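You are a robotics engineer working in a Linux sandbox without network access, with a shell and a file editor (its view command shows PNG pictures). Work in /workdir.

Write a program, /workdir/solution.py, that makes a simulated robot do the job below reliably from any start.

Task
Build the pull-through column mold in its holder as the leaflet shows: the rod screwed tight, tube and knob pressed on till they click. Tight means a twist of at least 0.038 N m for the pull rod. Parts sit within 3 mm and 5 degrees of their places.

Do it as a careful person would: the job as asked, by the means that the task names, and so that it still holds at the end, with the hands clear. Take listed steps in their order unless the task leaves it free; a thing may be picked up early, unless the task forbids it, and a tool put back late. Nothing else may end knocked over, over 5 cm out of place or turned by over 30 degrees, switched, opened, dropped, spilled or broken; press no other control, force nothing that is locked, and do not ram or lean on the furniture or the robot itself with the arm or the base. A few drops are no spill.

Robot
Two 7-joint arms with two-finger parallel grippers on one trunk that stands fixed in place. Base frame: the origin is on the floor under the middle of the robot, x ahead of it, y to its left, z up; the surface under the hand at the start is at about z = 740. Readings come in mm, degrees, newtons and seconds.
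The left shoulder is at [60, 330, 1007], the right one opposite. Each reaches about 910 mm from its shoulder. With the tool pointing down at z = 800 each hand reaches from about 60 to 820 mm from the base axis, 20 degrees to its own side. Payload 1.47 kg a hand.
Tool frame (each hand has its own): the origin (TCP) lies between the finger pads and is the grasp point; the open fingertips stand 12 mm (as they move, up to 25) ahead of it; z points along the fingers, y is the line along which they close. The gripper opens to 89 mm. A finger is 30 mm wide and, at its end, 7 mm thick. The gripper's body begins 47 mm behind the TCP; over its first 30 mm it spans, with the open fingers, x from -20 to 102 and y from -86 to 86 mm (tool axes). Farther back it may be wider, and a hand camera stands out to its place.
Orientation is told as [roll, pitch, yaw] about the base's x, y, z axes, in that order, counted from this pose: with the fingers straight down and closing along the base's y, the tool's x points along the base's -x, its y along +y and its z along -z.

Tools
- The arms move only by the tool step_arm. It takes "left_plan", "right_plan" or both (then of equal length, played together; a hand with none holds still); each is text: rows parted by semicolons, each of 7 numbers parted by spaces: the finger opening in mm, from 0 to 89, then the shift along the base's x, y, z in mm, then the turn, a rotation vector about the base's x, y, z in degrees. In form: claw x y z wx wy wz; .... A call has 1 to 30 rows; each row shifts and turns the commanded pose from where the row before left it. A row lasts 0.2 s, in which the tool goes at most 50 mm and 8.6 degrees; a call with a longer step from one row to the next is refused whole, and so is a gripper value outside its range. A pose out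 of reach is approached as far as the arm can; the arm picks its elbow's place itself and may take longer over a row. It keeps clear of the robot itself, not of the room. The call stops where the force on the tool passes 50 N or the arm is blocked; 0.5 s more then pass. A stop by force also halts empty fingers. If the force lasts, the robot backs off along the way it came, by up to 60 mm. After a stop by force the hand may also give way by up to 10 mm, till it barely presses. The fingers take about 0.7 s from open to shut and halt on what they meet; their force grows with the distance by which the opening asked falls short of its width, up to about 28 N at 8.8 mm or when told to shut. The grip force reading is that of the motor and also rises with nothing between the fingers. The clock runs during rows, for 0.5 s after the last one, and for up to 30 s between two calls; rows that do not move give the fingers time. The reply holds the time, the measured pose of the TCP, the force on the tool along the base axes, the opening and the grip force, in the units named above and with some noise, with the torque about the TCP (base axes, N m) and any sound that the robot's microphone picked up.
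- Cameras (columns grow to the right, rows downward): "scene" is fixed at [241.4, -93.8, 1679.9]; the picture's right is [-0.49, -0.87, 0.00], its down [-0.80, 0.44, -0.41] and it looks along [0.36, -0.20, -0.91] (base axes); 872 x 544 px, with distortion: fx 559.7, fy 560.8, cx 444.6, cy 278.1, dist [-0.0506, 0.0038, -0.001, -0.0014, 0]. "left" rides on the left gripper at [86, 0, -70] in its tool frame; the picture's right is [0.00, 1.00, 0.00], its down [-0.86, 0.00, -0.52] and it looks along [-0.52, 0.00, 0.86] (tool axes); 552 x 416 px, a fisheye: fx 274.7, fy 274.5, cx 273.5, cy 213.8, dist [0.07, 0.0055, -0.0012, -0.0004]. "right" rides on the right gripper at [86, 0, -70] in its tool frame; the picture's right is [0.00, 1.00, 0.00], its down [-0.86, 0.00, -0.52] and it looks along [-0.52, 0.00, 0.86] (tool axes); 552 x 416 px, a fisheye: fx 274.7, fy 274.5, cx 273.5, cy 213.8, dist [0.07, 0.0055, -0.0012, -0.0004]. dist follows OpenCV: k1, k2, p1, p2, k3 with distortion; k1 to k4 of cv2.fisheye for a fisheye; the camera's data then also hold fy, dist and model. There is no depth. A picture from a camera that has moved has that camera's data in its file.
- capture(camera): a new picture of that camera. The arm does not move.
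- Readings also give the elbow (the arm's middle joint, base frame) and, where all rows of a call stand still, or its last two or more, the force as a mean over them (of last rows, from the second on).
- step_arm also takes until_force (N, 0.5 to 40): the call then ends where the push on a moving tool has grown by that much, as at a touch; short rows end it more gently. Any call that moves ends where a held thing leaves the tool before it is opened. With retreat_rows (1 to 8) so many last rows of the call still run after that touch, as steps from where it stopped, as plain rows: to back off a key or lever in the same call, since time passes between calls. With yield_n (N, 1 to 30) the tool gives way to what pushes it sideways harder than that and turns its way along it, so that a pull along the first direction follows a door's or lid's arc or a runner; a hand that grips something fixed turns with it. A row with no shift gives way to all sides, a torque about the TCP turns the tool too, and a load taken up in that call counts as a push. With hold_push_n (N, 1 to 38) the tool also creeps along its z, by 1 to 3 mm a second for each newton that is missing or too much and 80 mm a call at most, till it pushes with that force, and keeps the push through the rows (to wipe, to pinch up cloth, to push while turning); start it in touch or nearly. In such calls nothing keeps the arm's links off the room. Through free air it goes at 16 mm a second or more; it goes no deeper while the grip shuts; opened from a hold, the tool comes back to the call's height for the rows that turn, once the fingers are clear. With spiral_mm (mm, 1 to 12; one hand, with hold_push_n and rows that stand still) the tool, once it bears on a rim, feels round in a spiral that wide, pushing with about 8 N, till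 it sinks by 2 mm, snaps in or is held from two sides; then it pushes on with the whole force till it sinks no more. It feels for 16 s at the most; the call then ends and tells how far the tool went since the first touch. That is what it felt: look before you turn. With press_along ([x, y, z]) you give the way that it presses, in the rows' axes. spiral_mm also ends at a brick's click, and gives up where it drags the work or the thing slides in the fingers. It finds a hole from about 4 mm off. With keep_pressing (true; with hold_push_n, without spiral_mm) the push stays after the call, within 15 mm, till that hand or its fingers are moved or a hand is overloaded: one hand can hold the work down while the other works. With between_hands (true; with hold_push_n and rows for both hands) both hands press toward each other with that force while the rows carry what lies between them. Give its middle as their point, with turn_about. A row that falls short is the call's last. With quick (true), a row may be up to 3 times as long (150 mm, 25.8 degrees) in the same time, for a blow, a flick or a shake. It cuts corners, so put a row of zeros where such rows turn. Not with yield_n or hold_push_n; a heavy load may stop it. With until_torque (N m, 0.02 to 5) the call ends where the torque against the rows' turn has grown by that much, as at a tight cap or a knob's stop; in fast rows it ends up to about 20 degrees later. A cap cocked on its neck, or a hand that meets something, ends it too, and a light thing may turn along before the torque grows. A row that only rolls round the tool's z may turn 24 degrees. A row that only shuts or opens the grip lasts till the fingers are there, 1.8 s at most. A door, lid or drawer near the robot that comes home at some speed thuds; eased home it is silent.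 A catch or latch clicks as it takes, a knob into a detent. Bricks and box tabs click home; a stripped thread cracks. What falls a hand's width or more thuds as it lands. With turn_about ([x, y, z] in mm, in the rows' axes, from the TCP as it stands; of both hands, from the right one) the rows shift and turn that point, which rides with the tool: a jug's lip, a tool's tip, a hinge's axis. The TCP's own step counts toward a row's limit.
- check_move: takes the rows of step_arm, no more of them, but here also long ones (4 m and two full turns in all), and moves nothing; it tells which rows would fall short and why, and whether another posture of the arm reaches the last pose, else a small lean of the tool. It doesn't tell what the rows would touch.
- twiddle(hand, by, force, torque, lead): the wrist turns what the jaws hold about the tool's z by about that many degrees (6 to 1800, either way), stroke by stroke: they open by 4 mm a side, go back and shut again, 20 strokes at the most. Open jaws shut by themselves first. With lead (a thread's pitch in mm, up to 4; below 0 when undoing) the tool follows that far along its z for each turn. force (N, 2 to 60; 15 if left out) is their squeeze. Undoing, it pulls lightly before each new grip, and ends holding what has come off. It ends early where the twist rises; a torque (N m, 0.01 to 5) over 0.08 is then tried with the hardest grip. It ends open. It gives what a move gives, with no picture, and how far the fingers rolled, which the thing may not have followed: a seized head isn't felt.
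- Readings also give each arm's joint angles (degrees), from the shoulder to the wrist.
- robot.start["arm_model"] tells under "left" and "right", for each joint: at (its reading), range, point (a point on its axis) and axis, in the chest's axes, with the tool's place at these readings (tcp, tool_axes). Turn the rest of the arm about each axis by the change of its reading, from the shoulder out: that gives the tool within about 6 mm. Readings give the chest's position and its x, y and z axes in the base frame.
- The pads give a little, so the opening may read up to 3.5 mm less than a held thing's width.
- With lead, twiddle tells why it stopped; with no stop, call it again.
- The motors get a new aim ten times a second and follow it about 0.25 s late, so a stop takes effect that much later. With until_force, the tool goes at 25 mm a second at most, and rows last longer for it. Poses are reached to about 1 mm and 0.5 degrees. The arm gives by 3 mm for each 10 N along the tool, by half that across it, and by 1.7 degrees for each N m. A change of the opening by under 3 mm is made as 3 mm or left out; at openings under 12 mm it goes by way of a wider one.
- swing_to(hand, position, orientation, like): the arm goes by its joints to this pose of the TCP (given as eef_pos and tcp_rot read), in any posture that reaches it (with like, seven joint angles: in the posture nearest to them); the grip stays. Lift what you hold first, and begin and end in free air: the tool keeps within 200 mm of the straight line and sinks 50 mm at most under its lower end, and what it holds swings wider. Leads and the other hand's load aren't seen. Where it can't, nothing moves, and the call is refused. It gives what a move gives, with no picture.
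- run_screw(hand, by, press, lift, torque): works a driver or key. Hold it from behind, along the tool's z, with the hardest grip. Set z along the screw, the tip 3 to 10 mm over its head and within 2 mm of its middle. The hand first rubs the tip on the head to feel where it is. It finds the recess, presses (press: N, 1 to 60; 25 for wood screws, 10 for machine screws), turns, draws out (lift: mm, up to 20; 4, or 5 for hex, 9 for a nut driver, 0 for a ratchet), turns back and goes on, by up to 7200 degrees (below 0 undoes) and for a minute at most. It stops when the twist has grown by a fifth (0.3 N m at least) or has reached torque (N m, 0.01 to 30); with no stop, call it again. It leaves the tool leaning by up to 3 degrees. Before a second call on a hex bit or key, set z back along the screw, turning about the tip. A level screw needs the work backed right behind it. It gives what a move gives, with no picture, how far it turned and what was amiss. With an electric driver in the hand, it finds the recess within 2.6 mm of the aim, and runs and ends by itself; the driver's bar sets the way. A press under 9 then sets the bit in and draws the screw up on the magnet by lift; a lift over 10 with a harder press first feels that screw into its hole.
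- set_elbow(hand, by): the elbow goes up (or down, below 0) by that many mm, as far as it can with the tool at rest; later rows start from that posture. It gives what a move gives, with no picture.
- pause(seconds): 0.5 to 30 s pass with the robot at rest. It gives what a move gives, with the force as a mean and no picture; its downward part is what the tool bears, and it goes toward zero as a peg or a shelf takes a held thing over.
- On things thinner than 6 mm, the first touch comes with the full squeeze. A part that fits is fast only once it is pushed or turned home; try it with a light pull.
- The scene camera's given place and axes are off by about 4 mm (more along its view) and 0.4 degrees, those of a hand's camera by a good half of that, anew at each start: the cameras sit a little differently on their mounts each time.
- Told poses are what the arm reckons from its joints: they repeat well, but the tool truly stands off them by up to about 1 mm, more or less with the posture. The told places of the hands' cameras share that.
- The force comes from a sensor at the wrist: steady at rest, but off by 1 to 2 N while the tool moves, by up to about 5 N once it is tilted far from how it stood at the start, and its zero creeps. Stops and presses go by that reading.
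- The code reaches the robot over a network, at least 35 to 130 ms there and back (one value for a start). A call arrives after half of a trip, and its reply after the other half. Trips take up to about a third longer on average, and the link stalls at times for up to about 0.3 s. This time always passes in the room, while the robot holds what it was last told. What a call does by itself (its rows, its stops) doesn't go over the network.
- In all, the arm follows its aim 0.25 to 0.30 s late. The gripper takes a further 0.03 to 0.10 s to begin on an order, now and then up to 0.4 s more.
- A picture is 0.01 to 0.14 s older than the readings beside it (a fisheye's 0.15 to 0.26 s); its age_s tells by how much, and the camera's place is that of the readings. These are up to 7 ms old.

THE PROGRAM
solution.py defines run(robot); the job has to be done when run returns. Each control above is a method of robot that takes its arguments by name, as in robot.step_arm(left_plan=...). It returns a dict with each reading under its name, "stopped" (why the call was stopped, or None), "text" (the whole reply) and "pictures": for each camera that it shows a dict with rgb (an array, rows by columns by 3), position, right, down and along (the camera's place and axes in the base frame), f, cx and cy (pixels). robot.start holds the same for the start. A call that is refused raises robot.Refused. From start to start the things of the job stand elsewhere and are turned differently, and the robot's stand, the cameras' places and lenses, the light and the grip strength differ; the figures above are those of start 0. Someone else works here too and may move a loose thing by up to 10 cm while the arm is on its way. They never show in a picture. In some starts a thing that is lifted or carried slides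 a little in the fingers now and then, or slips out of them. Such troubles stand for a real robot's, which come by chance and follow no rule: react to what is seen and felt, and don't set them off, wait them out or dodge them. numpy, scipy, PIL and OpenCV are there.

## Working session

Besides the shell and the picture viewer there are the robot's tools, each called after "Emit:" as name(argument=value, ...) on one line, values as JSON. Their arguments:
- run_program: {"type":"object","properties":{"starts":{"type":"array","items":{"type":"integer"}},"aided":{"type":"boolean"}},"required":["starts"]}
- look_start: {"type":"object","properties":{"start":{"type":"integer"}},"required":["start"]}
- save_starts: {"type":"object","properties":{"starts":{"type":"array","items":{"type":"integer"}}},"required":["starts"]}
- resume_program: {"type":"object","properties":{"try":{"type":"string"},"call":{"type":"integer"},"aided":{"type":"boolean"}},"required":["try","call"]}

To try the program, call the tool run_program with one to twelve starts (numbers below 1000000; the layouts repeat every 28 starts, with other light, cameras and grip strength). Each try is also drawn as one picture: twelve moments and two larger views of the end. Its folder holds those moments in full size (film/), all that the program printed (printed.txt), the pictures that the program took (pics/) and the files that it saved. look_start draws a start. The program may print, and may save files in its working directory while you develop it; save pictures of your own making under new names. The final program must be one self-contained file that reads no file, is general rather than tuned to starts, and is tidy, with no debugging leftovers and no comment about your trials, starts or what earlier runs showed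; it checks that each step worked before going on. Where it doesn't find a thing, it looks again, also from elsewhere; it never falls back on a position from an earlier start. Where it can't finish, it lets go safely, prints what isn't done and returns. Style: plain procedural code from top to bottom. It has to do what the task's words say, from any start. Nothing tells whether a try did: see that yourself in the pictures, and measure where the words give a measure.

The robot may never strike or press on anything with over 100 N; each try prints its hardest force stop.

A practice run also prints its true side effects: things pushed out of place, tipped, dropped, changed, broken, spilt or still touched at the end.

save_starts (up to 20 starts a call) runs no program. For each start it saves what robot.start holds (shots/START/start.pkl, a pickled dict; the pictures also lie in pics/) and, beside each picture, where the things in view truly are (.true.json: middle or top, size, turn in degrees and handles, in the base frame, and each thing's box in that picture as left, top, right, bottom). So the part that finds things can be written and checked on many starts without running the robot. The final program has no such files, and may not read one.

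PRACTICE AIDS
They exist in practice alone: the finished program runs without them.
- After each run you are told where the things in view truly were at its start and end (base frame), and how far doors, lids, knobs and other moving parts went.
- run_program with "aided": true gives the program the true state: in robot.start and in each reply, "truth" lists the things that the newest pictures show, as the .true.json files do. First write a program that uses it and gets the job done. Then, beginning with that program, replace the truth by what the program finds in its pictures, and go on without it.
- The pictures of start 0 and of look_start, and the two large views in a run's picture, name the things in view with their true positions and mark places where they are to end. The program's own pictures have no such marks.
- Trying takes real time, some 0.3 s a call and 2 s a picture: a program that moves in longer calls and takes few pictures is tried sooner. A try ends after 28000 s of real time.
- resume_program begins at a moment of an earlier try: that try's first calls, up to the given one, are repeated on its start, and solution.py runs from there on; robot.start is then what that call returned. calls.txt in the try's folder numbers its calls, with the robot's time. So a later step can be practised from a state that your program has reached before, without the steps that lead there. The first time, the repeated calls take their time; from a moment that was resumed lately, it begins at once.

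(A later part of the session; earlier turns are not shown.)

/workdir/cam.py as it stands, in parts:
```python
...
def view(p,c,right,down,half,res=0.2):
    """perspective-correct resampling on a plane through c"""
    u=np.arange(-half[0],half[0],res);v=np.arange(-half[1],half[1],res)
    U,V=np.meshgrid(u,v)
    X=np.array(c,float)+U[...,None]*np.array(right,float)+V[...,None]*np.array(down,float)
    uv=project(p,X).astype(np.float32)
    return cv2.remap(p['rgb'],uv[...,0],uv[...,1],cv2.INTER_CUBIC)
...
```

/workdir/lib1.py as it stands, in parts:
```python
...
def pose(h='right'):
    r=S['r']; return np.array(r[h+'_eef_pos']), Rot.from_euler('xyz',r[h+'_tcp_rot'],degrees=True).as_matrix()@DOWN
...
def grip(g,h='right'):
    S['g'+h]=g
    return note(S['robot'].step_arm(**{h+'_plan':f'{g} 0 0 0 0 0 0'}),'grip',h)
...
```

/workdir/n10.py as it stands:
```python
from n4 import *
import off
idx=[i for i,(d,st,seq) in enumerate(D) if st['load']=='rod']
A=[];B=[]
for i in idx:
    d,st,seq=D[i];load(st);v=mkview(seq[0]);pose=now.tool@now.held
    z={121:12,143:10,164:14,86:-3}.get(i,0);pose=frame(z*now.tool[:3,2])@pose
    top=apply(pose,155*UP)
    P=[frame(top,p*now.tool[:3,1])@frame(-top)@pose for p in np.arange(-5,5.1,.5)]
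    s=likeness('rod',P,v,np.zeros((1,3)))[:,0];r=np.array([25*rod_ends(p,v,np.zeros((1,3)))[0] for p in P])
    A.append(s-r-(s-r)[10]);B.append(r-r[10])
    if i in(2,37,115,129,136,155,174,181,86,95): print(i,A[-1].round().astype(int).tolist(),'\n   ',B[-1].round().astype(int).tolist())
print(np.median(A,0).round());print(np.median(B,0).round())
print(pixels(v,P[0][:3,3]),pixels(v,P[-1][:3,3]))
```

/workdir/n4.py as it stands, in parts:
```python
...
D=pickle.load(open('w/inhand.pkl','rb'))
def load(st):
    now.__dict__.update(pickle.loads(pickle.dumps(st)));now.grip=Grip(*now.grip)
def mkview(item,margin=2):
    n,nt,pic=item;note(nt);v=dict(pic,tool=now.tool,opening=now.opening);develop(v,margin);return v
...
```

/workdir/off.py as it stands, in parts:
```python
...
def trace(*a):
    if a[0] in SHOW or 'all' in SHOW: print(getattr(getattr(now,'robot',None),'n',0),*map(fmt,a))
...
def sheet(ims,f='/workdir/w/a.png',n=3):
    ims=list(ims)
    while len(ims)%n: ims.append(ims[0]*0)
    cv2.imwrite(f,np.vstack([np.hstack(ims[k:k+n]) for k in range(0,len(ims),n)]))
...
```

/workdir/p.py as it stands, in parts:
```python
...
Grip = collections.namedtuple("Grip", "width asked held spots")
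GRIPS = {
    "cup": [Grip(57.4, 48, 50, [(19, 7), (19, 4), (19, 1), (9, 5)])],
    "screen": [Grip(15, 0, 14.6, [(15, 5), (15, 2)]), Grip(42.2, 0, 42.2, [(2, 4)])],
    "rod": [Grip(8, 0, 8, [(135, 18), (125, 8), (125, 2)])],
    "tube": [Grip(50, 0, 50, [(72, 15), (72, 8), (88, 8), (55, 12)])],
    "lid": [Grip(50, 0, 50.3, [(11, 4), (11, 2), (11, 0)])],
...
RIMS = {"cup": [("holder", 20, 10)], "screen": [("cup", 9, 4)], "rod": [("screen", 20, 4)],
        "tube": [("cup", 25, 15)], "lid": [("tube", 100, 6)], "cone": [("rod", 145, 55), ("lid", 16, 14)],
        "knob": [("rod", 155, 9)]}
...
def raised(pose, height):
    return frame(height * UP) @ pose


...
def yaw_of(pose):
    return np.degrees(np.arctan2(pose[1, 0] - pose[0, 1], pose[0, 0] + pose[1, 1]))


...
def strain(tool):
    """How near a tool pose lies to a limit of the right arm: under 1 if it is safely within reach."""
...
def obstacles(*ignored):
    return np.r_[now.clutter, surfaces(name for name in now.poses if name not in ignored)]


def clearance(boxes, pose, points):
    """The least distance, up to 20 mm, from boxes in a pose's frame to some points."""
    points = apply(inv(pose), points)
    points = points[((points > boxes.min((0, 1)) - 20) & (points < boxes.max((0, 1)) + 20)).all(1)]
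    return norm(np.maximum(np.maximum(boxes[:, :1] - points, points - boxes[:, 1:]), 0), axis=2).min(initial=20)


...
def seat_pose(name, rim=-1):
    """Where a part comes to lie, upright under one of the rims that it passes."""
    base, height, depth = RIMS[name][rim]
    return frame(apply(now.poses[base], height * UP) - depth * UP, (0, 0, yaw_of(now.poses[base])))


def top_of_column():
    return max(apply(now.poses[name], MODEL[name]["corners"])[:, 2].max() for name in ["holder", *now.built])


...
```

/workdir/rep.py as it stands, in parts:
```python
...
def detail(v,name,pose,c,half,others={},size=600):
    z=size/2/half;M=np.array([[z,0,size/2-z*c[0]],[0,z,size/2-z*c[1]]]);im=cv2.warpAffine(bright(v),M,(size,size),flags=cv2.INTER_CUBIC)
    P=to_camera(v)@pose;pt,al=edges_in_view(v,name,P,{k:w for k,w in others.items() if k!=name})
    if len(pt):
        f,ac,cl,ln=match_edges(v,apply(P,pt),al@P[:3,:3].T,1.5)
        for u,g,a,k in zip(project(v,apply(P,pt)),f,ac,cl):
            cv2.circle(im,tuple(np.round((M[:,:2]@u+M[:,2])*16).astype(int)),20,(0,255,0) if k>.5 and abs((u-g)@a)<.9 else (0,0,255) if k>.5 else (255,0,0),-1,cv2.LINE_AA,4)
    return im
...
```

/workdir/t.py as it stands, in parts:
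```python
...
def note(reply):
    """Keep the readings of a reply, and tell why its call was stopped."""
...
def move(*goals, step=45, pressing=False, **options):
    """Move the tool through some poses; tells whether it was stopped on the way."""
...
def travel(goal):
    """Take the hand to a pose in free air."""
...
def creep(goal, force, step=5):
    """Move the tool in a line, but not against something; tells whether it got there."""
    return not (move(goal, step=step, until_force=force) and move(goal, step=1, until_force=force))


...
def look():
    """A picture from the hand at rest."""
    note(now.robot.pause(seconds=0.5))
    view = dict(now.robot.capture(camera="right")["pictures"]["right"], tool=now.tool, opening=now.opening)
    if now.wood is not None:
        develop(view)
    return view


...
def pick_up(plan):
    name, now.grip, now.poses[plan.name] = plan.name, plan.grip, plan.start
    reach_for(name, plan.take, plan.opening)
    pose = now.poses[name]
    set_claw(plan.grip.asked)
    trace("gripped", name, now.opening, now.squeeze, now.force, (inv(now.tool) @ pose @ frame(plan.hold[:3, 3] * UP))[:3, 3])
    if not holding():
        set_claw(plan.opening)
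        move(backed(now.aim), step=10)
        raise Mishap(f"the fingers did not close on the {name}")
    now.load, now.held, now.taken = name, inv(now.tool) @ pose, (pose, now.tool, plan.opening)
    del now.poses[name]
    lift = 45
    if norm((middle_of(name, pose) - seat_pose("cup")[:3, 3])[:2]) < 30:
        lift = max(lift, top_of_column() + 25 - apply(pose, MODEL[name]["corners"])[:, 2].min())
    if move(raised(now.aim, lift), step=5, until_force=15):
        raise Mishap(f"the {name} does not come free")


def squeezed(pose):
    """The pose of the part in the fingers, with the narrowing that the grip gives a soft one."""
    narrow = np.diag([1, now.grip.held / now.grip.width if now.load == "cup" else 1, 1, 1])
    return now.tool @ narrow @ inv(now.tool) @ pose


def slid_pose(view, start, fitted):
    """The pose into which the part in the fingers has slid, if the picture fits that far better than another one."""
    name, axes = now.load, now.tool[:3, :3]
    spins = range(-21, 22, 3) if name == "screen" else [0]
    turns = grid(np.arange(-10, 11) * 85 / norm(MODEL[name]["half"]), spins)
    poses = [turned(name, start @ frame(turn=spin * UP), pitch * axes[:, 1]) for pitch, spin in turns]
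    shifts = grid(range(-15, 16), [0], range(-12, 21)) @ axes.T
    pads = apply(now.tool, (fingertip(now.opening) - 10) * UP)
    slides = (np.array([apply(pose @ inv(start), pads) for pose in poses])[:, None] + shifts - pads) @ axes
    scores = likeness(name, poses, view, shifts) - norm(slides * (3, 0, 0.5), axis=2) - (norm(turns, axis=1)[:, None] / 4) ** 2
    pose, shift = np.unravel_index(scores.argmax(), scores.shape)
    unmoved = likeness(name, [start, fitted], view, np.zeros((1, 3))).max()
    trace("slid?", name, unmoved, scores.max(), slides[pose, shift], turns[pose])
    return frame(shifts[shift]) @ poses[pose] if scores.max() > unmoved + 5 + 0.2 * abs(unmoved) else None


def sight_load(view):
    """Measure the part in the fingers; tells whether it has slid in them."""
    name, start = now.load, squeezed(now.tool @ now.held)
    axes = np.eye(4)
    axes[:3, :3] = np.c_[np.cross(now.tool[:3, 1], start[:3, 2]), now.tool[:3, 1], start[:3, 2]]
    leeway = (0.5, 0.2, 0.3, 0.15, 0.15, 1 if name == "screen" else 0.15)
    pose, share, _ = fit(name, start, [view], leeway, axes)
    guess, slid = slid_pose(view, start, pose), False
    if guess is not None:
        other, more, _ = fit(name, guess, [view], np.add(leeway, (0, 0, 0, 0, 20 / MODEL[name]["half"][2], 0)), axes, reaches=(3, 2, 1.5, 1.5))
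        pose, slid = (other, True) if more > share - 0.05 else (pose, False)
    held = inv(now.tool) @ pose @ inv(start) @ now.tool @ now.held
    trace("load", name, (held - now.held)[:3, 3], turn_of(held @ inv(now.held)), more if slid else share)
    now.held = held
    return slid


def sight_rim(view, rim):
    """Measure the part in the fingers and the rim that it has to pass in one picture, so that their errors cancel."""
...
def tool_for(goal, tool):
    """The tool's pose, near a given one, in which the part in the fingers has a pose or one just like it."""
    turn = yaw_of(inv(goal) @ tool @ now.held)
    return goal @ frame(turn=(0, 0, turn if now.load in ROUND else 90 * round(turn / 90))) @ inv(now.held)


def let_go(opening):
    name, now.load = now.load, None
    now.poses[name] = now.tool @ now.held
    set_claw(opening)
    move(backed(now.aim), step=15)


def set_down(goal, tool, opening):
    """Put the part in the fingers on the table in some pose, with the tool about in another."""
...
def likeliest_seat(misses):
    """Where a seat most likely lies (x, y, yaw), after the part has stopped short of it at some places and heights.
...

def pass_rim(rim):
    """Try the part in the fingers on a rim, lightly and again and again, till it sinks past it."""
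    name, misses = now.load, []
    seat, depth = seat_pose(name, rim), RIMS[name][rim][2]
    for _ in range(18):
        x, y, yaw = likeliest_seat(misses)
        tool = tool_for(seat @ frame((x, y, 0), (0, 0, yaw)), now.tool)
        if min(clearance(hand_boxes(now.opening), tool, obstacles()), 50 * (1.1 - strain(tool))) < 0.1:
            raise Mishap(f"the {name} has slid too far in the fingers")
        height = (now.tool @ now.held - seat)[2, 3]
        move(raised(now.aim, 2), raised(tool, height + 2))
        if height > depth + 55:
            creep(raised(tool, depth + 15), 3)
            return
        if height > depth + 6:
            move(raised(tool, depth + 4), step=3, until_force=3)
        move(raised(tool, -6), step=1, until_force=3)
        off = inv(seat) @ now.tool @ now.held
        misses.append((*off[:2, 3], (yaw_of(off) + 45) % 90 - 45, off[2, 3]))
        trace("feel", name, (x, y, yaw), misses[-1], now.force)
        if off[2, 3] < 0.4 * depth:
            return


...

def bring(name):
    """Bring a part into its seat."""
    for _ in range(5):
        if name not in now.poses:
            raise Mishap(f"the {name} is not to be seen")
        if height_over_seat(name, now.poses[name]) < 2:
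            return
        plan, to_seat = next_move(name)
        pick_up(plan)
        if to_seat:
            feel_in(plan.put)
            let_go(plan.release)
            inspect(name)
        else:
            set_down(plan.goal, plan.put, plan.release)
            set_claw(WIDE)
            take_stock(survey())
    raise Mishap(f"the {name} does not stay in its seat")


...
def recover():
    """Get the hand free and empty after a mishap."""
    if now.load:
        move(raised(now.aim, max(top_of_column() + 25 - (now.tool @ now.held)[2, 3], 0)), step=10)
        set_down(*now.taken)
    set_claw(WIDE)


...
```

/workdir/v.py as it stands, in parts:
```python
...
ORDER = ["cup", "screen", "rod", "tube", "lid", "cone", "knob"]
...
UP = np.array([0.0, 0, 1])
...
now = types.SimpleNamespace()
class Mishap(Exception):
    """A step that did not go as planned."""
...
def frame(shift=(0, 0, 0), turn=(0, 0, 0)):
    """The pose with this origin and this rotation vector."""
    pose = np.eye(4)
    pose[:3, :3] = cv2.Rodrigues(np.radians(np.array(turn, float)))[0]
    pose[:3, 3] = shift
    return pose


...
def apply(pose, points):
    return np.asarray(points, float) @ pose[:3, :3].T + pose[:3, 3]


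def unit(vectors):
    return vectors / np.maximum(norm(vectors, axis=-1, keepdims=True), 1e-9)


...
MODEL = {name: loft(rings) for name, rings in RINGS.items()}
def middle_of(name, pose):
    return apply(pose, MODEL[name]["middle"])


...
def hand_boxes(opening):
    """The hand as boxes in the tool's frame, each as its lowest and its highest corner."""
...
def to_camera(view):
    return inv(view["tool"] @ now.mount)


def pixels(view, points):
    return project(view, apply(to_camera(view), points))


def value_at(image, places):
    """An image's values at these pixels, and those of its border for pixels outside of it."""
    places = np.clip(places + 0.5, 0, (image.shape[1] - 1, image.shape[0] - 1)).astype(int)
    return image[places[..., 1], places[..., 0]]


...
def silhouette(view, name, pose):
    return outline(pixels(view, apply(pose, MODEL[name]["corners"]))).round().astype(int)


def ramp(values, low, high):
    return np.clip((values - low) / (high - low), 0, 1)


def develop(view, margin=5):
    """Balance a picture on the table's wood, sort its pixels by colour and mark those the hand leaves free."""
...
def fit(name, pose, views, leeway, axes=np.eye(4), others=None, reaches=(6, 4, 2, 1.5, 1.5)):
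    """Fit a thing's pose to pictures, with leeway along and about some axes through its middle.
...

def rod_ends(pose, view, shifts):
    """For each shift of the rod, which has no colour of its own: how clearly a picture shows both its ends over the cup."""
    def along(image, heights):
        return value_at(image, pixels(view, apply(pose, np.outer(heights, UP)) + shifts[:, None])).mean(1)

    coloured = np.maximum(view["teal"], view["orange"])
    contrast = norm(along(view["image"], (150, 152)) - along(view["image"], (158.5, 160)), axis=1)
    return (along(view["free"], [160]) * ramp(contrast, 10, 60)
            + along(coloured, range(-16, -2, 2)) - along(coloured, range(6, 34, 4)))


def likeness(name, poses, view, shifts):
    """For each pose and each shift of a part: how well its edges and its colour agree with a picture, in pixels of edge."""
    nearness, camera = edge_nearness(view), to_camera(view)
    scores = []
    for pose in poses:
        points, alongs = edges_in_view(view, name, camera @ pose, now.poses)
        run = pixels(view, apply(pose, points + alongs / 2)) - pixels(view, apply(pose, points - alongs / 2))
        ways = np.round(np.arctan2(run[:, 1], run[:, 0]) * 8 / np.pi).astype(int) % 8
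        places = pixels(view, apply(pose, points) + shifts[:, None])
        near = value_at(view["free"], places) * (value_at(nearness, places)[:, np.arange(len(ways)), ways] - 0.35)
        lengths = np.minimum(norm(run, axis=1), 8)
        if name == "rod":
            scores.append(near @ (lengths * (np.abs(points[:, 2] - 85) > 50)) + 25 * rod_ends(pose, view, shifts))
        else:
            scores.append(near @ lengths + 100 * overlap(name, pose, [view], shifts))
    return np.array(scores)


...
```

```bash
cd /workdir && sed -i 's/along(coloured, range(-16, -2, 2)) - along(coloured, range(6, 34, 4))/along(coloured, range(-20, -9, 2)) - along(coloured, range(-4, 20, 4))/' v.py && python n10.py | tail -23 && sed -i 's|- (norm(turns, axis=1)\[:, None\] / 4) \*\* 2|- (4 * turns.any(1) + (norm(turns, axis=1) / 4) ** 2)[:, None]|' t.py && OMP_NUM_THREADS=1 OPENBLAS_NUM_THREADS=1 timeout 570 python n8.py rod
```

```text
2 [-20, -19, -18, -18, -18, -15, -14, -12, -8, -5, 0, 0, -2, -3, -5, -7, -5, -4, -5, -9, -8] 
    [-14, -14, -14, -14, -14, -14, -14, -14, -13, -8, 0, 7, 9, 9, 5, -3, -11, -17, -16, -10, -14]
37 [-23, -23, -23, -21, -20, -17, -16, -15, -10, -7, 0, -2, -7, -9, -12, -13, -13, -11, -15, -14, -12] 
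    [-14, -14, -14, -14, -14, -14, -14, -14, -12, -8, 0, 6, 10, 9, 3, -6, -13, -14, -11, -10, -10]
86 [-16, -16, -16, -14, -15, -14, -13, -11, -8, -2, 0, 1, 1, -1, -6, -9, -9, -5, -7, -11, -12] 
    [-21, -21, -21, -21, -15, -15, -15, -15, -13, -8, 0, 6, 9, 6, 4, 0, -2, -6, -9, -11, -14]
95 [-13, -11, -11, -10, -9, -8, -8, -5, 2, 6, 0, -7, -6, 0, -1, 0, 1, -2, -1, 5, 7] 
    [-13, -13, -13, -13, -13, -13, -9, -8, -5, -1, 0, 3, 6, 8, 12, 12, 12, 12, 12, 9, 8]
115 [-15, -15, -15, -14, -15, -14, -12, -9, -9, -5, 0, 0, -5, -4, -1, -2, -5, -2, 0, 2, 1] 
    [-3, -3, -3, -3, -3, -3, -3, -3, -3, 0, 0, 0, 11, 17, 3, 0, 2, 4, 12, 21, 22]
129 [-22, -22, -20, -19, -21, -18, -16, -11, -10, -5, 0, 0, -4, -3, -5, -5, -3, -4, -6, -9, -9] 
    [-17, -17, -17, -17, -17, -17, -17, -17, -15, -8, 0, 5, 7, 4, 0, -4, -8, -10, -12, -14, -19]
136 [-16, -16, -14, -12, -12, -10, -8, -7, -7, -2, 0, -4, -9, -13, -13, -9, -10, -9, -5, -4, -6] 
    [-12, -12, -12, -12, -12, -12, -12, -12, -12, -12, 0, 12, 9, 5, 1, -3, -8, -12, -14, -26, -37]
155 [-13, -11, -13, -12, -11, -7, -8, -7, -7, -4, 0, 3, 5, 3, -3, -1, 0, -4, -6, -5, -9] 
    [-17, -17, -17, -17, -17, -17, -17, -17, -16, -8, 0, 7, 7, 4, 0, -7, -10, -13, -13, -13, -21]
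174 [-21, -19, -19, -17, -15, -14, -13, -9, -7, -2, 0, -4, -8, -11, -11, -8, -10, -14, -13, -10, -11] 
    [-13, -13, -13, -13, -13, -13, -13, -13, -13, -11, 0, 10, 9, 5, 0, -4, -8, -12, -17, -28, -38]
181 [-4, -4, -4, -5, -5, -5, -5, -4, -6, -3, 0, 1, -1, -5, -6, -4, -1, 0, 0, 0, 0] 
    [-5, -5, -5, -5, -5, -17, -17, -17, -15, -8, 0, 5, 6, 4, -1, -6, -10, -11, -13, -16, -24]
[-16. -16. -14. -14. -14. -13. -11.  -9.  -7.  -3.   0.  -0.  -2.  -4.  -7.  -7.  -7.  -7.  -8. -10. -12.]
[-17. -17. -17. -17. -16. -17. -16. -16. -14.  -8.   0.   6.   7.   4.  -0.  -6. -11. -13. -13. -13. -20.]
[273.43 186.7 ] [273.5  155.96]
rod (-4, 0) 26 xy [1.  2.  4.3] z [0.1 1.1 3.5] tilt [0.2 1.1 2.2] [23, 58, 86, 95, 115, 122, 155]
rod (0, -9) 26 xy [ 1.5  2.7 28.4] z [0.5 1.1 2.7] tilt [ 1.1  1.4 13.4] [23, 37, 44, 58, 79, 86, 115, 143, 148, 155]
rod (0, 9) 26 xy [ 1.3  2.1 21.8] z [0.6 1.2 3.7] tilt [0.8 0.9 8.9] [23, 58, 86, 115]
rod (6.0, -5) 26 xy [ 1.5  2.3 28.5] z [0.9 1.9 4.2] tilt [ 0.6  1.7 12.6] [23, 37, 44, 58, 86, 115, 164, 167]
rod (12, 0) 26 xy [1.  2.  3.4] z [1.  2.  3.1] tilt [1.  1.2 2.2] [23, 44, 58, 86, 115, 155]
rod (12, 5) 26 xy [ 1.3  1.9 28.6] z [0.8 1.8 4. ] tilt [ 0.5  1.6 11.7] [23, 115]
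```

```bash
cd /workdir && python - <<'E'
s=open('v.py').read()
a=s.index('def rod_ends');b=s.index('def likeness(')
s=s[:a]+'''def rod_ends(pose, view, shifts):
    """For each shift of the rod, which has no colour of its own: how clearly a picture shows both its ends over the cup."""
    near_side = 2.5 * unit(inv(to_camera(view) @ pose)[:3, 3] * (1, 1, 0))

    def along(image, heights, side):
        return value_at(image, pixels(view, apply(pose, np.outer(heights, UP) + side) + shifts[:, None])).mean(1)

    coloured = np.maximum(view["teal"], view["orange"])
    top = norm(along(view["image"], (151, 153), -near_side) - along(view["image"], (156.5, 158), -near_side), axis=1)
    tip = along(coloured, range(-14, -2, 2), near_side) - along(coloured, range(2, 26, 4), near_side)
    return along(view["free"], [158], -near_side) * ramp(top, 10, 60) + tip


'''+s[b:]
open('v.py','w').write(s)
E
python n10.py | tail -3 && OMP_NUM_THREADS=1 OPENBLAS_NUM_THREADS=1 timeout 570 python n8.py rod; cat > n11.py <<'E'
from n4 import *
import off
off.SHOW|={'slid?','load'}
for i in map(int,sys.argv[1:]):
    d,st,seq=D[i];load(st);print(i,d)
    for it in seq[:int(os.environ.get('N',1))]: sight_load(mkview(it))
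E
python n11.py 23 44 58 86 95 115 121 122 143 155 164
```

```text
[-16. -16. -14. -14. -14. -13. -11.  -9.  -7.  -3.   0.  -0.  -2.  -4.  -7.  -7.  -7.  -7.  -8. -10. -12.]
[-21. -21. -20. -20. -19. -19. -18. -18. -15.  -8.   0.   4.   5.   2.  -2.  -8. -13. -14. -14. -14. -21.]
[273.43 186.7 ] [273.5  155.96]
rod (-4, 0) 26 xy [0.2 2.1 3.1] z [0.  1.1 5. ] tilt [0.1 1.1 2.2] [23, 58, 86, 95, 122, 155]
rod (0, -9) 26 xy [ 1.2  2.6 29.6] z [0.5 1.4 1.7] tilt [ 1.1  1.4 13.4] [23, 37, 44, 58, 79, 143, 155]
rod (0, 9) 26 xy [ 1.3  1.6 29.9] z [ 0.5  1.2 11.5] tilt [ 0.8  0.9 14.4] [23, 58, 86, 115]
rod (6.0, -5) 26 xy [ 1.3  1.8 10.3] z [0.9 1.9 6.5] tilt [0.6 1.7 5. ] [16, 23, 44, 58, 164, 167]
rod (12, 0) 26 xy [0.4 1.9 3.1] z [0.5 2.  5. ] tilt [0.2 1.2 3.2] [23, 44, 58, 86, 115, 155]
rod (12, 5) 26 xy [1.1 1.9 2.9] z [0.8 1.  5.1] tilt [0.5 1.4 3.7] [23, 86]
23 021_start12
0 slid? rod 63.53 70.03 [0.06 -0.00 0.00] [1.09 0.00]
0 load rod [-0.04 0.03 -0.03] [0.01 0.03 -0.00] 0.72
44 021_start2
0 slid? rod 51.75 57.65 [1.05 -0.00 0.01] [1.09 0.00]
0 load rod [0.11 0.05 0.03] [0.01 0.00 -0.00] 0.69
58 021_start6
0 slid? rod 69.08 73.93 [0.06 0.00 0.01] [1.09 0.00]
0 load rod [-0.09 0.03 -0.12] [-0.03 0.05 0.00] 0.74
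86 024_start0
0 slid? rod 54.38 63.39 [0.07 -0.00 -4.99] [1.09 0.00]
0 load rod [0.07 0.26 -0.02] [-0.13 0.02 0.00] 0.62
95 026_start0
0 slid? rod 22.99 99.56 [1.51 0.00 6.60] [5.47 0.00]
0 load rod [8.35 -0.25 -3.37] [0.03 5.44 -0.05] 0.86
115 026_start7
0 slid? rod 33.59 57.11 [0.00 0.00 2.00] [0.00 0.00]
0 load rod [-0.20 0.00 1.88] [0.01 -0.05 0.00] 0.64
121 027_start15
0 slid? rod 13.66 72.43 [0.00 -0.00 12.00] [0.00 0.00]
0 load rod [0.02 -0.30 11.97] [-0.00 0.08 0.00] 0.73
122 027_start15
0 slid? rod 76.93 98.67 [1.00 -0.00 1.00] [0.00 0.00]
0 load rod [1.04 0.09 1.06] [0.10 -0.02 -0.06] 0.74
143 027_start18
0 slid? rod 22.64 81.58 [-0.00 -0.00 10.00] [0.00 0.00]
0 load rod [0.19 0.01 10.04] [-0.01 0.07 -0.00] 0.83
155 027_start21
0 slid? rod 70.20 70.74 [0.05 0.00 -0.00] [1.09 0.00]
0 load rod [-0.05 -0.29 -0.07] [0.03 0.04 0.00] 0.62
164 027_start23
0 slid? rod -1.04 65.29 [1.00 -0.00 13.00] [0.00 0.00]
0 load rod [0.87 0.09 12.92] [0.00 0.10 -0.00] 0.81
```

```bash
cd /workdir && sed -i 's|(4 \* turns.any(1)|(10 * turns.any(1)|' t.py && cat > n12.py <<'E'
from n4 import *
ims=[]
for i in map(int,sys.argv[1:]):
    d,st,seq=D[i];load(st);v=mkview(seq[int(os.environ.get('K',0))]);sight_load(v);pose=squeezed(now.tool@now.held)
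    c=silhouette(v,now.load,pose);im=detail(v,now.load,pose,(c.max(0)+c.min(0))/2,np.ptp(c,axis=0).max()*.55+8,now.poses,400);cv2.putText(im,str(i),(2,14),0,.5,(255,255,255));ims.append(im)
sheet(ims,n=3)
E
python n12.py 19 26 113 118 151 54 3 73 138
```

```text
(no output)
```

View /workdir/w/a.png

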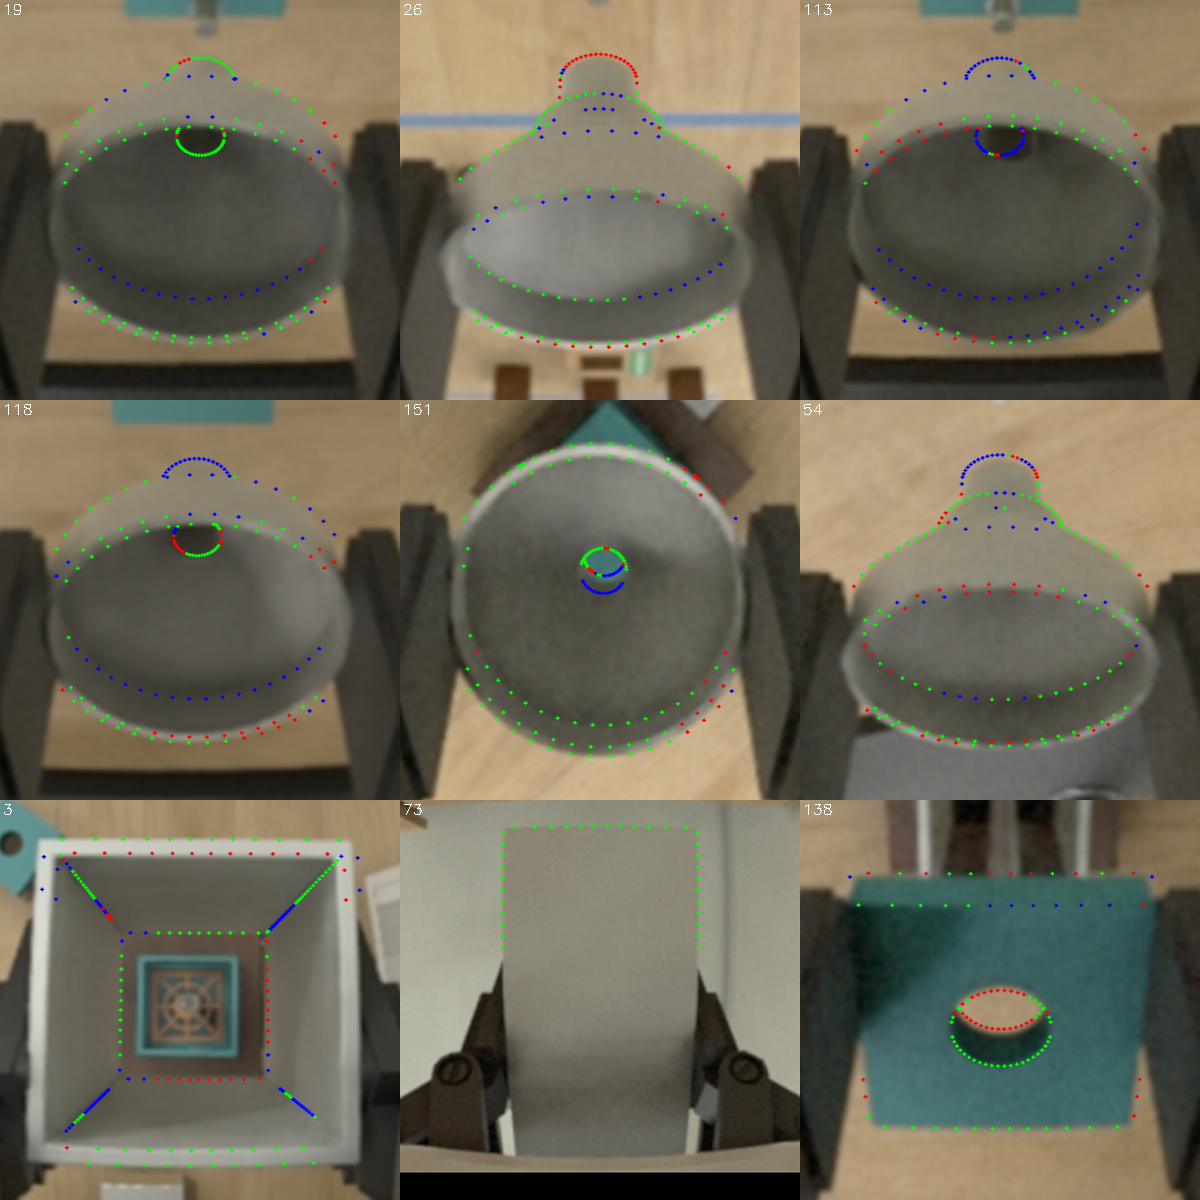

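```bash
cd /workdir && cat > n13.py <<'E'
from n4 import *
import off
for name in ('cone','cup'):
    idx=[i for i,(d,st,seq) in enumerate(D) if st['load']==name]
    V=[]
    for i in idx:
        load(D[i][1]);V.append(mkview(D[i][2][0]))
    for sx,sy,sz in ((1,1,1),(1,.973,1),(.985,.973,1),(.973,.973,1),(.985,.985,1),(1,.95,1)) if name=='cone' else ((1,.871,1),(1,.86,1),(.985,.86,1),(1,.85,1),(1.02,.86,1)):
        o=[]
        for i,v in zip(idx,V):
            load(D[i][1]);note(D[i][2][0][1]);pose=now.tool@now.held
            m=frame(middle_of(name,pose)-now.tool[:3,3])@now.tool
            start=m@np.diag([sx,sy,sz,1])@inv(m)@pose
            p,share,_=fit(name,start,[v],(3,1,3,.3,.5,.3),now.tool)
            o.append((share,*(middle_of(name,p)-middle_of(name,start))@now.tool[:3,:3]))
        o=np.array(o);print(name,sx,sy,np.median(o,0).round(2),o.std(0).round(2))
E
python n13.py
```

```text
cone 1 1 [ 0.73 -0.71 -0.18  0.95] [0.09 0.59 0.39 0.83]
cone 1 0.973 [ 0.74  0.07 -0.1   0.05] [0.11 0.53 0.38 0.66]
cone 0.985 0.973 [ 0.74  0.51 -0.09 -0.28] [0.11 0.55 0.38 0.71]
cone 0.973 0.973 [ 0.74  1.   -0.1  -0.7 ] [0.11 0.52 0.43 0.7 ]
cone 0.985 0.985 [ 0.74  0.26 -0.18  0.02] [0.1  0.59 0.39 0.76]
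cone 1 0.95 [ 0.7   1.06 -0.2  -0.68] [0.1  0.59 0.42 0.63]
cup 1 0.871 [ 0.63 -0.46 -0.26  1.15] [0.05 0.46 0.53 0.73]
cup 1 0.86 [ 0.64  0.08 -0.25  0.57] [0.05 0.43 0.53 0.72]
cup 0.985 0.86 [ 0.63  0.53 -0.26  0.06] [0.07 0.52 0.53 0.85]
cup 1 0.85 [ 0.63  0.6  -0.25 -0.  ] [0.05 0.42 0.53 0.72]
cup 1.02 0.86 [ 0.62 -0.55 -0.24  1.12] [0.05 0.43 0.53 0.74]
```

```bash
cd /workdir && python - <<'E'
s=open('t.py').read()
def rep(a,b):
    global s
    assert s.count(a)==1,a
    s=s.replace(a,b)
rep('''        develop(view)
    return view
''','''        develop(view, 2 if now.load else 5)
    return view
''')
rep('''now.grip.held / now.grip.width if now.load == "cup" else 1''','''now.grip.held / now.grip.width if now.grip.asked else 1''')
rep('''np.add(leeway, (0, 0, 0, 0, 20 / MODEL[name]["half"][2], 0))''','''np.add(leeway, (0.5, 0, 0.5, 0, 20 / MODEL[name]["half"][2], 0))''')
a=s.index('def pass_rim');b=s.index('def bring')
s=s[:a]+'''def pass_rim(rim, misses):
    """Try the part in the fingers on a rim a few times, lightly, till it sinks past it."""
    name = now.load
    seat, depth = seat_pose(name, rim), RIMS[name][rim][2]
    for _ in range(5):
        x, y, yaw = likeliest_seat(misses)
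        tool = tool_for(seat @ frame((x, y, 0), (0, 0, yaw)), now.tool)
        if min(clearance(hand_boxes(now.opening), tool, obstacles()), 50 * (1.1 - strain(tool))) < 0.1:
            raise Mishap(f"the {name} has slid too far in the fingers")
        height = (now.tool @ now.held - seat)[2, 3]
        move(raised(now.aim, 2), raised(tool, height + 2))
        if height > depth + 55:
            creep(raised(tool, depth + 15), 3)
            return
        if height > depth + 6:
            move(raised(tool, depth + 4), step=3, until_force=3)
        touched = move(raised(tool, -6), step=1, until_force=3)
        off = inv(seat) @ now.tool @ now.held
        height = off[2, 3]
        trace("feel", name, (x, y, yaw), (*off[:2, 3], (yaw_of(off) + 45) % 90 - 45, height), now.force)
        if not touched:  # it went down beside its seat
            move(raised(now.aim, depth + 30), step=10)
        elif name == "rod" and height > depth + 3:  # it has slid down in the fingers
            now.held = inv(now.tool) @ raised(now.tool @ now.held, depth - height)
        else:
            misses.append((*off[:2, 3], (yaw_of(off) + 45) % 90 - 45, height))
        if not 0.4 * depth < height < depth + 3:
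            return


def feel_in(tool):
    """Bring the part in the fingers into its seat, with the tool about in some pose."""
    name, misses, last = now.load, [], None
    depths = np.array([depth for _, _, depth in RIMS[name]])
    travel(raised(tool_for(seat_pose(name), tool), top_of_column() + 25 - seat_pose(name)[2, 3]))
    for _ in range(14):
        view = look()
        slid = sight_load(view)
        height = (now.tool @ now.held - seat_pose(name))[2, 3]
        if height < max(0.4 * depths[-1], depths[-1] - 7):
            trace("seated", name, height, now.force)
            return
        rim = np.count_nonzero(depths[:-1] > height + 8)
        if slid or rim != last or not 0 < len(misses) < 20:
            misses, last = [], rim
            sight_rim(view, rim)
        pass_rim(rim, misses)
    raise Mishap(f"the {name} does not go into its seat")


'''+s[b:]
rep('''name, inv(now.tool) @ pose, (pose, now.tool, plan.opening)''','''name, inv(now.tool) @ pose, (now.tool, plan.opening)''')
rep('''    """Get the hand free and empty after a mishap."""''','''    """Get the hand free and empty after a mishap; a part still in it goes back to where it was taken."""''')
rep('''        set_down(*now.taken)
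''','''        tool, opening = now.taken
        travel(raised(tool, 45))
        creep(raised(tool, -10), 3, 2)
        let_go(opening)
''')
open('t.py','w').write(s)
s=open('p.py').read()
rep('Grip(57.4, 48, 50,','Grip(57.4, 48, 49.5,')
open('p.py','w').write(s)
E
cat > n7.py <<'E'
from n4 import *
import off
def job(i):
    d,st,seq=D[i];load(st);out=[];now.grip=[g for g in GRIPS[now.load] if g.width==now.grip.width][0]
    for k,item in enumerate(seq):
        v=mkview(item);L=[]
        off.trace=lambda *a:L.append(a)
        h0=(now.tool@now.held-seat_pose(now.load))[2,3]
        sl=sight_load(v)
        out.append((now.load,i,k,d,item[0],h0,L[0],L[1],sl))
    return out
if __name__=='__main__':
    with mp.Pool(2) as P: res=sum(P.map(job,range(len(D))),[])
    for name in ORDER:
        rr=[r for r in res if r[0]==name];print(name,len(rr),np.percentile([r[7][4] for r in rr],[0,10,50]))
        for r in rr:
            a,b=r[6],r[7]
            if r[8] or a[3]>a[2]+5+.1*abs(a[2]): print('  ','SLID' if r[8] else '    ',r[1],r[2],r[3][:3]+r[3][9:],r[4],'h%.1f'%r[5],'%.0f>%.0f'%a[2:4],a[4].round(1)[[0,2]],a[5].round(1),b[2].round(1),b[3].round(1),'%.2f'%b[4])
E
OMP_NUM_THREADS=1 OPENBLAS_NUM_THREADS=1 timeout 575 python n7.py
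```

```text
cup 64 [0.38 0.5  0.63]
   SLID 141 1 02718 46 h2.2 390>491 [0. 3.] [0. 0.] [-0.2 -0.1  3.3] [-0.  -0.5 -0. ] 0.67
screen 70 [0.3  0.47 0.68]
        36 0 02114 70 h45.1 279>319 [ 1. -2.] [0. 0.] [-0.3  0.  -0.3] [ 0.   0.  -0.1] 0.70
   SLID 43 1 0212 107 h-2.8 173>215 [-5. -0.] [16.2  0. ] [ 1.3 -0.1  1.3] [ 0. 15. -0.] 0.64
   SLID 99 1 0262 198 h-0.1 97>121 [-2.  2.] [0. 0.] [-2.5  0.   2. ] [ 0.  -1.5 -0.2] 0.47
   SLID 145 0 02719 66 h45.0 121>306 [ 0. -0.] [0. 9.] [-0.2  0.1  0.3] [-0.  -0.  -8.7] 0.89
   SLID 145 1 02719 73 h-0.1 74>124 [-0. -3.] [0. 0.] [-0.1  0.1 -3. ] [ 0.  -0.4 -0.1] 0.58
   SLID 145 2 02719 111 h6.4 13>57 [-0.3 -1.9] [10.8  3. ] [ 2.7  0.  -2.4] [-0.2 10.4 -3.3] 0.86
   SLID 161 0 02722 70 h44.7 80>268 [-0.1 -0. ] [0. 9.] [-0.  -0.4  0.3] [ 0.   0.3 -9.3] 0.80
   SLID 161 2 02722 116 h7.1 4>69 [-0. -3.] [0. 3.] [ 0.1 -0.1 -3. ] [ 0.   0.1 -3.5] 0.66
   SLID 163 0 02723 66 h45.0 133>339 [ 0.5 -5. ] [-2.7  0. ] [-0.2 -0.1 -4.5] [ 0.  -1.3  0. ] 0.77
   SLID 180 1 02726 73 h-1.2 55>89 [-1. -2.] [0. 0.] [-1.6  0.1 -1.9] [-0.  -0.8 -0.1] 0.50
rod 55 [0.53 0.62 0.73]
   SLID 86 1 0240 293 h3.8 48>70 [-2. -2.] [0. 0.] [-2.6  0.1 -1.9] [-0.1 -0.1 -0. ] 0.77
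   SLID 95 0 0260 216 h28.8 23>94 [1.5 6.6] [5.5 0. ] [ 8.3 -0.2 -3.2] [ 0.   5.4 -0.1] 0.86
   SLID 115 0 0267 159 h29.3 34>57 [0. 2.] [0. 0.] [-0.4 -0.   1.8] [ 0.  -0.1  0. ] 0.66
   SLID 121 0 02715 100 h29.0 14>72 [ 0. 12.] [0. 0.] [-0.  -0.3 11.9] [-0.   0.1  0. ] 0.73
   SLID 122 0 02715 188 h28.9 77>99 [1. 1.] [0. 0.] [1.  0.1 1.4] [ 0.1 -0.  -0.1] 0.73
   SLID 143 0 02718 96 h28.4 23>82 [-0. 10.] [0. 0.] [ 0.2  0.  10.1] [-0.   0.1 -0. ] 0.87
   SLID 164 0 02723 93 h29.1 -1>65 [ 1. 13.] [0. 0.] [ 0.8  0.1 12.8] [ 0.   0.1 -0. ] 0.82
tube 75 [0.53 0.76 0.94]
   SLID 52 2 0213 153 h4.8 119>167 [-7.7 -0.8] [4.2 0. ] [-4.4 -0.  -4.8] [ 0.   3.9 -0. ] 0.78
   SLID 149 1 02720 144 h29.1 98>259 [3.3 3.6] [-1.4  0. ] [2.  0.1 5.1] [-0.  -1.5  0.1] 0.94
   SLID 175 0 02725 138 h186.0 28>389 [-1.3  3.1] [-2.8  0. ] [-4.9  0.2  4.9] [ 0.1 -2.8 -0. ] 0.88
   SLID 175 1 02725 143 h29.2 128>407 [2. 5.] [0. 0.] [2.1 0.  4.7] [ 0.1 -0.5 -0. ] 0.87
   SLID 182 2 02726 150 h2.4 151>264 [-8.1  4.5] [1.4 0. ] [-7.   0.   5.3] [0.  1.1 0. ] 0.77
lid 72 [0.28 0.75 0.85]
   SLID 18 0 02111 239 h92.1 172>331 [0. 5.] [0. 0.] [-0.4 -0.1  5. ] [-0.  -0.7  0. ] 0.89
   SLID 32 0 02113 228 h91.7 170>328 [-1.  6.] [0. 0.] [-0.8 -0.3  5.8] [ 0.   0.2 -0.1] 0.82
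        106 1 0265 296 h21.1 105>128 [ 0. -1.] [4.7 0. ] [-0.2 -0.1 -0. ] [-0.  0.  0.] 0.29
        106 2 0265 301 h2.0 85>119 [-0.4  0. ] [7.1 0. ] [ 1.3 -0.1  0.3] [-0. -0.  0.] 0.39
   SLID 124 0 02715 291 h91.7 166>325 [-1.  5.] [0. 0.] [-0.7 -0.1  5. ] [ 0.   0.1 -0. ] 0.91
   SLID 138 0 02717 193 h92.3 129>263 [ 1.  -2.2] [9.5 0. ] [ 3.6 -0.   1.1] [ 0.   8.6 -0. ] 0.68
cone 63 [0.36 0.57 0.74]
        113 1 0266 380 h13.1 189>220 [ 2. -3.] [0. 0.] [ 0.2 -0.1 -0.1] [-0.1 -0.  -0. ] 0.43
   SLID 113 2 0266 418 h13.2 176>223 [ 2. -3.] [0. 0.] [ 1.6 -0.  -2.6] [-0.1 -0.2 -0. ] 0.48
   SLID 184 2 02726 379 h13.0 5>301 [ 1. -1.] [-6.  0.] [-4.1  0.  -0.5] [-0.  -6.4 -0. ] 0.67
knob 44 [0.45 0.6  0.8 ]
```

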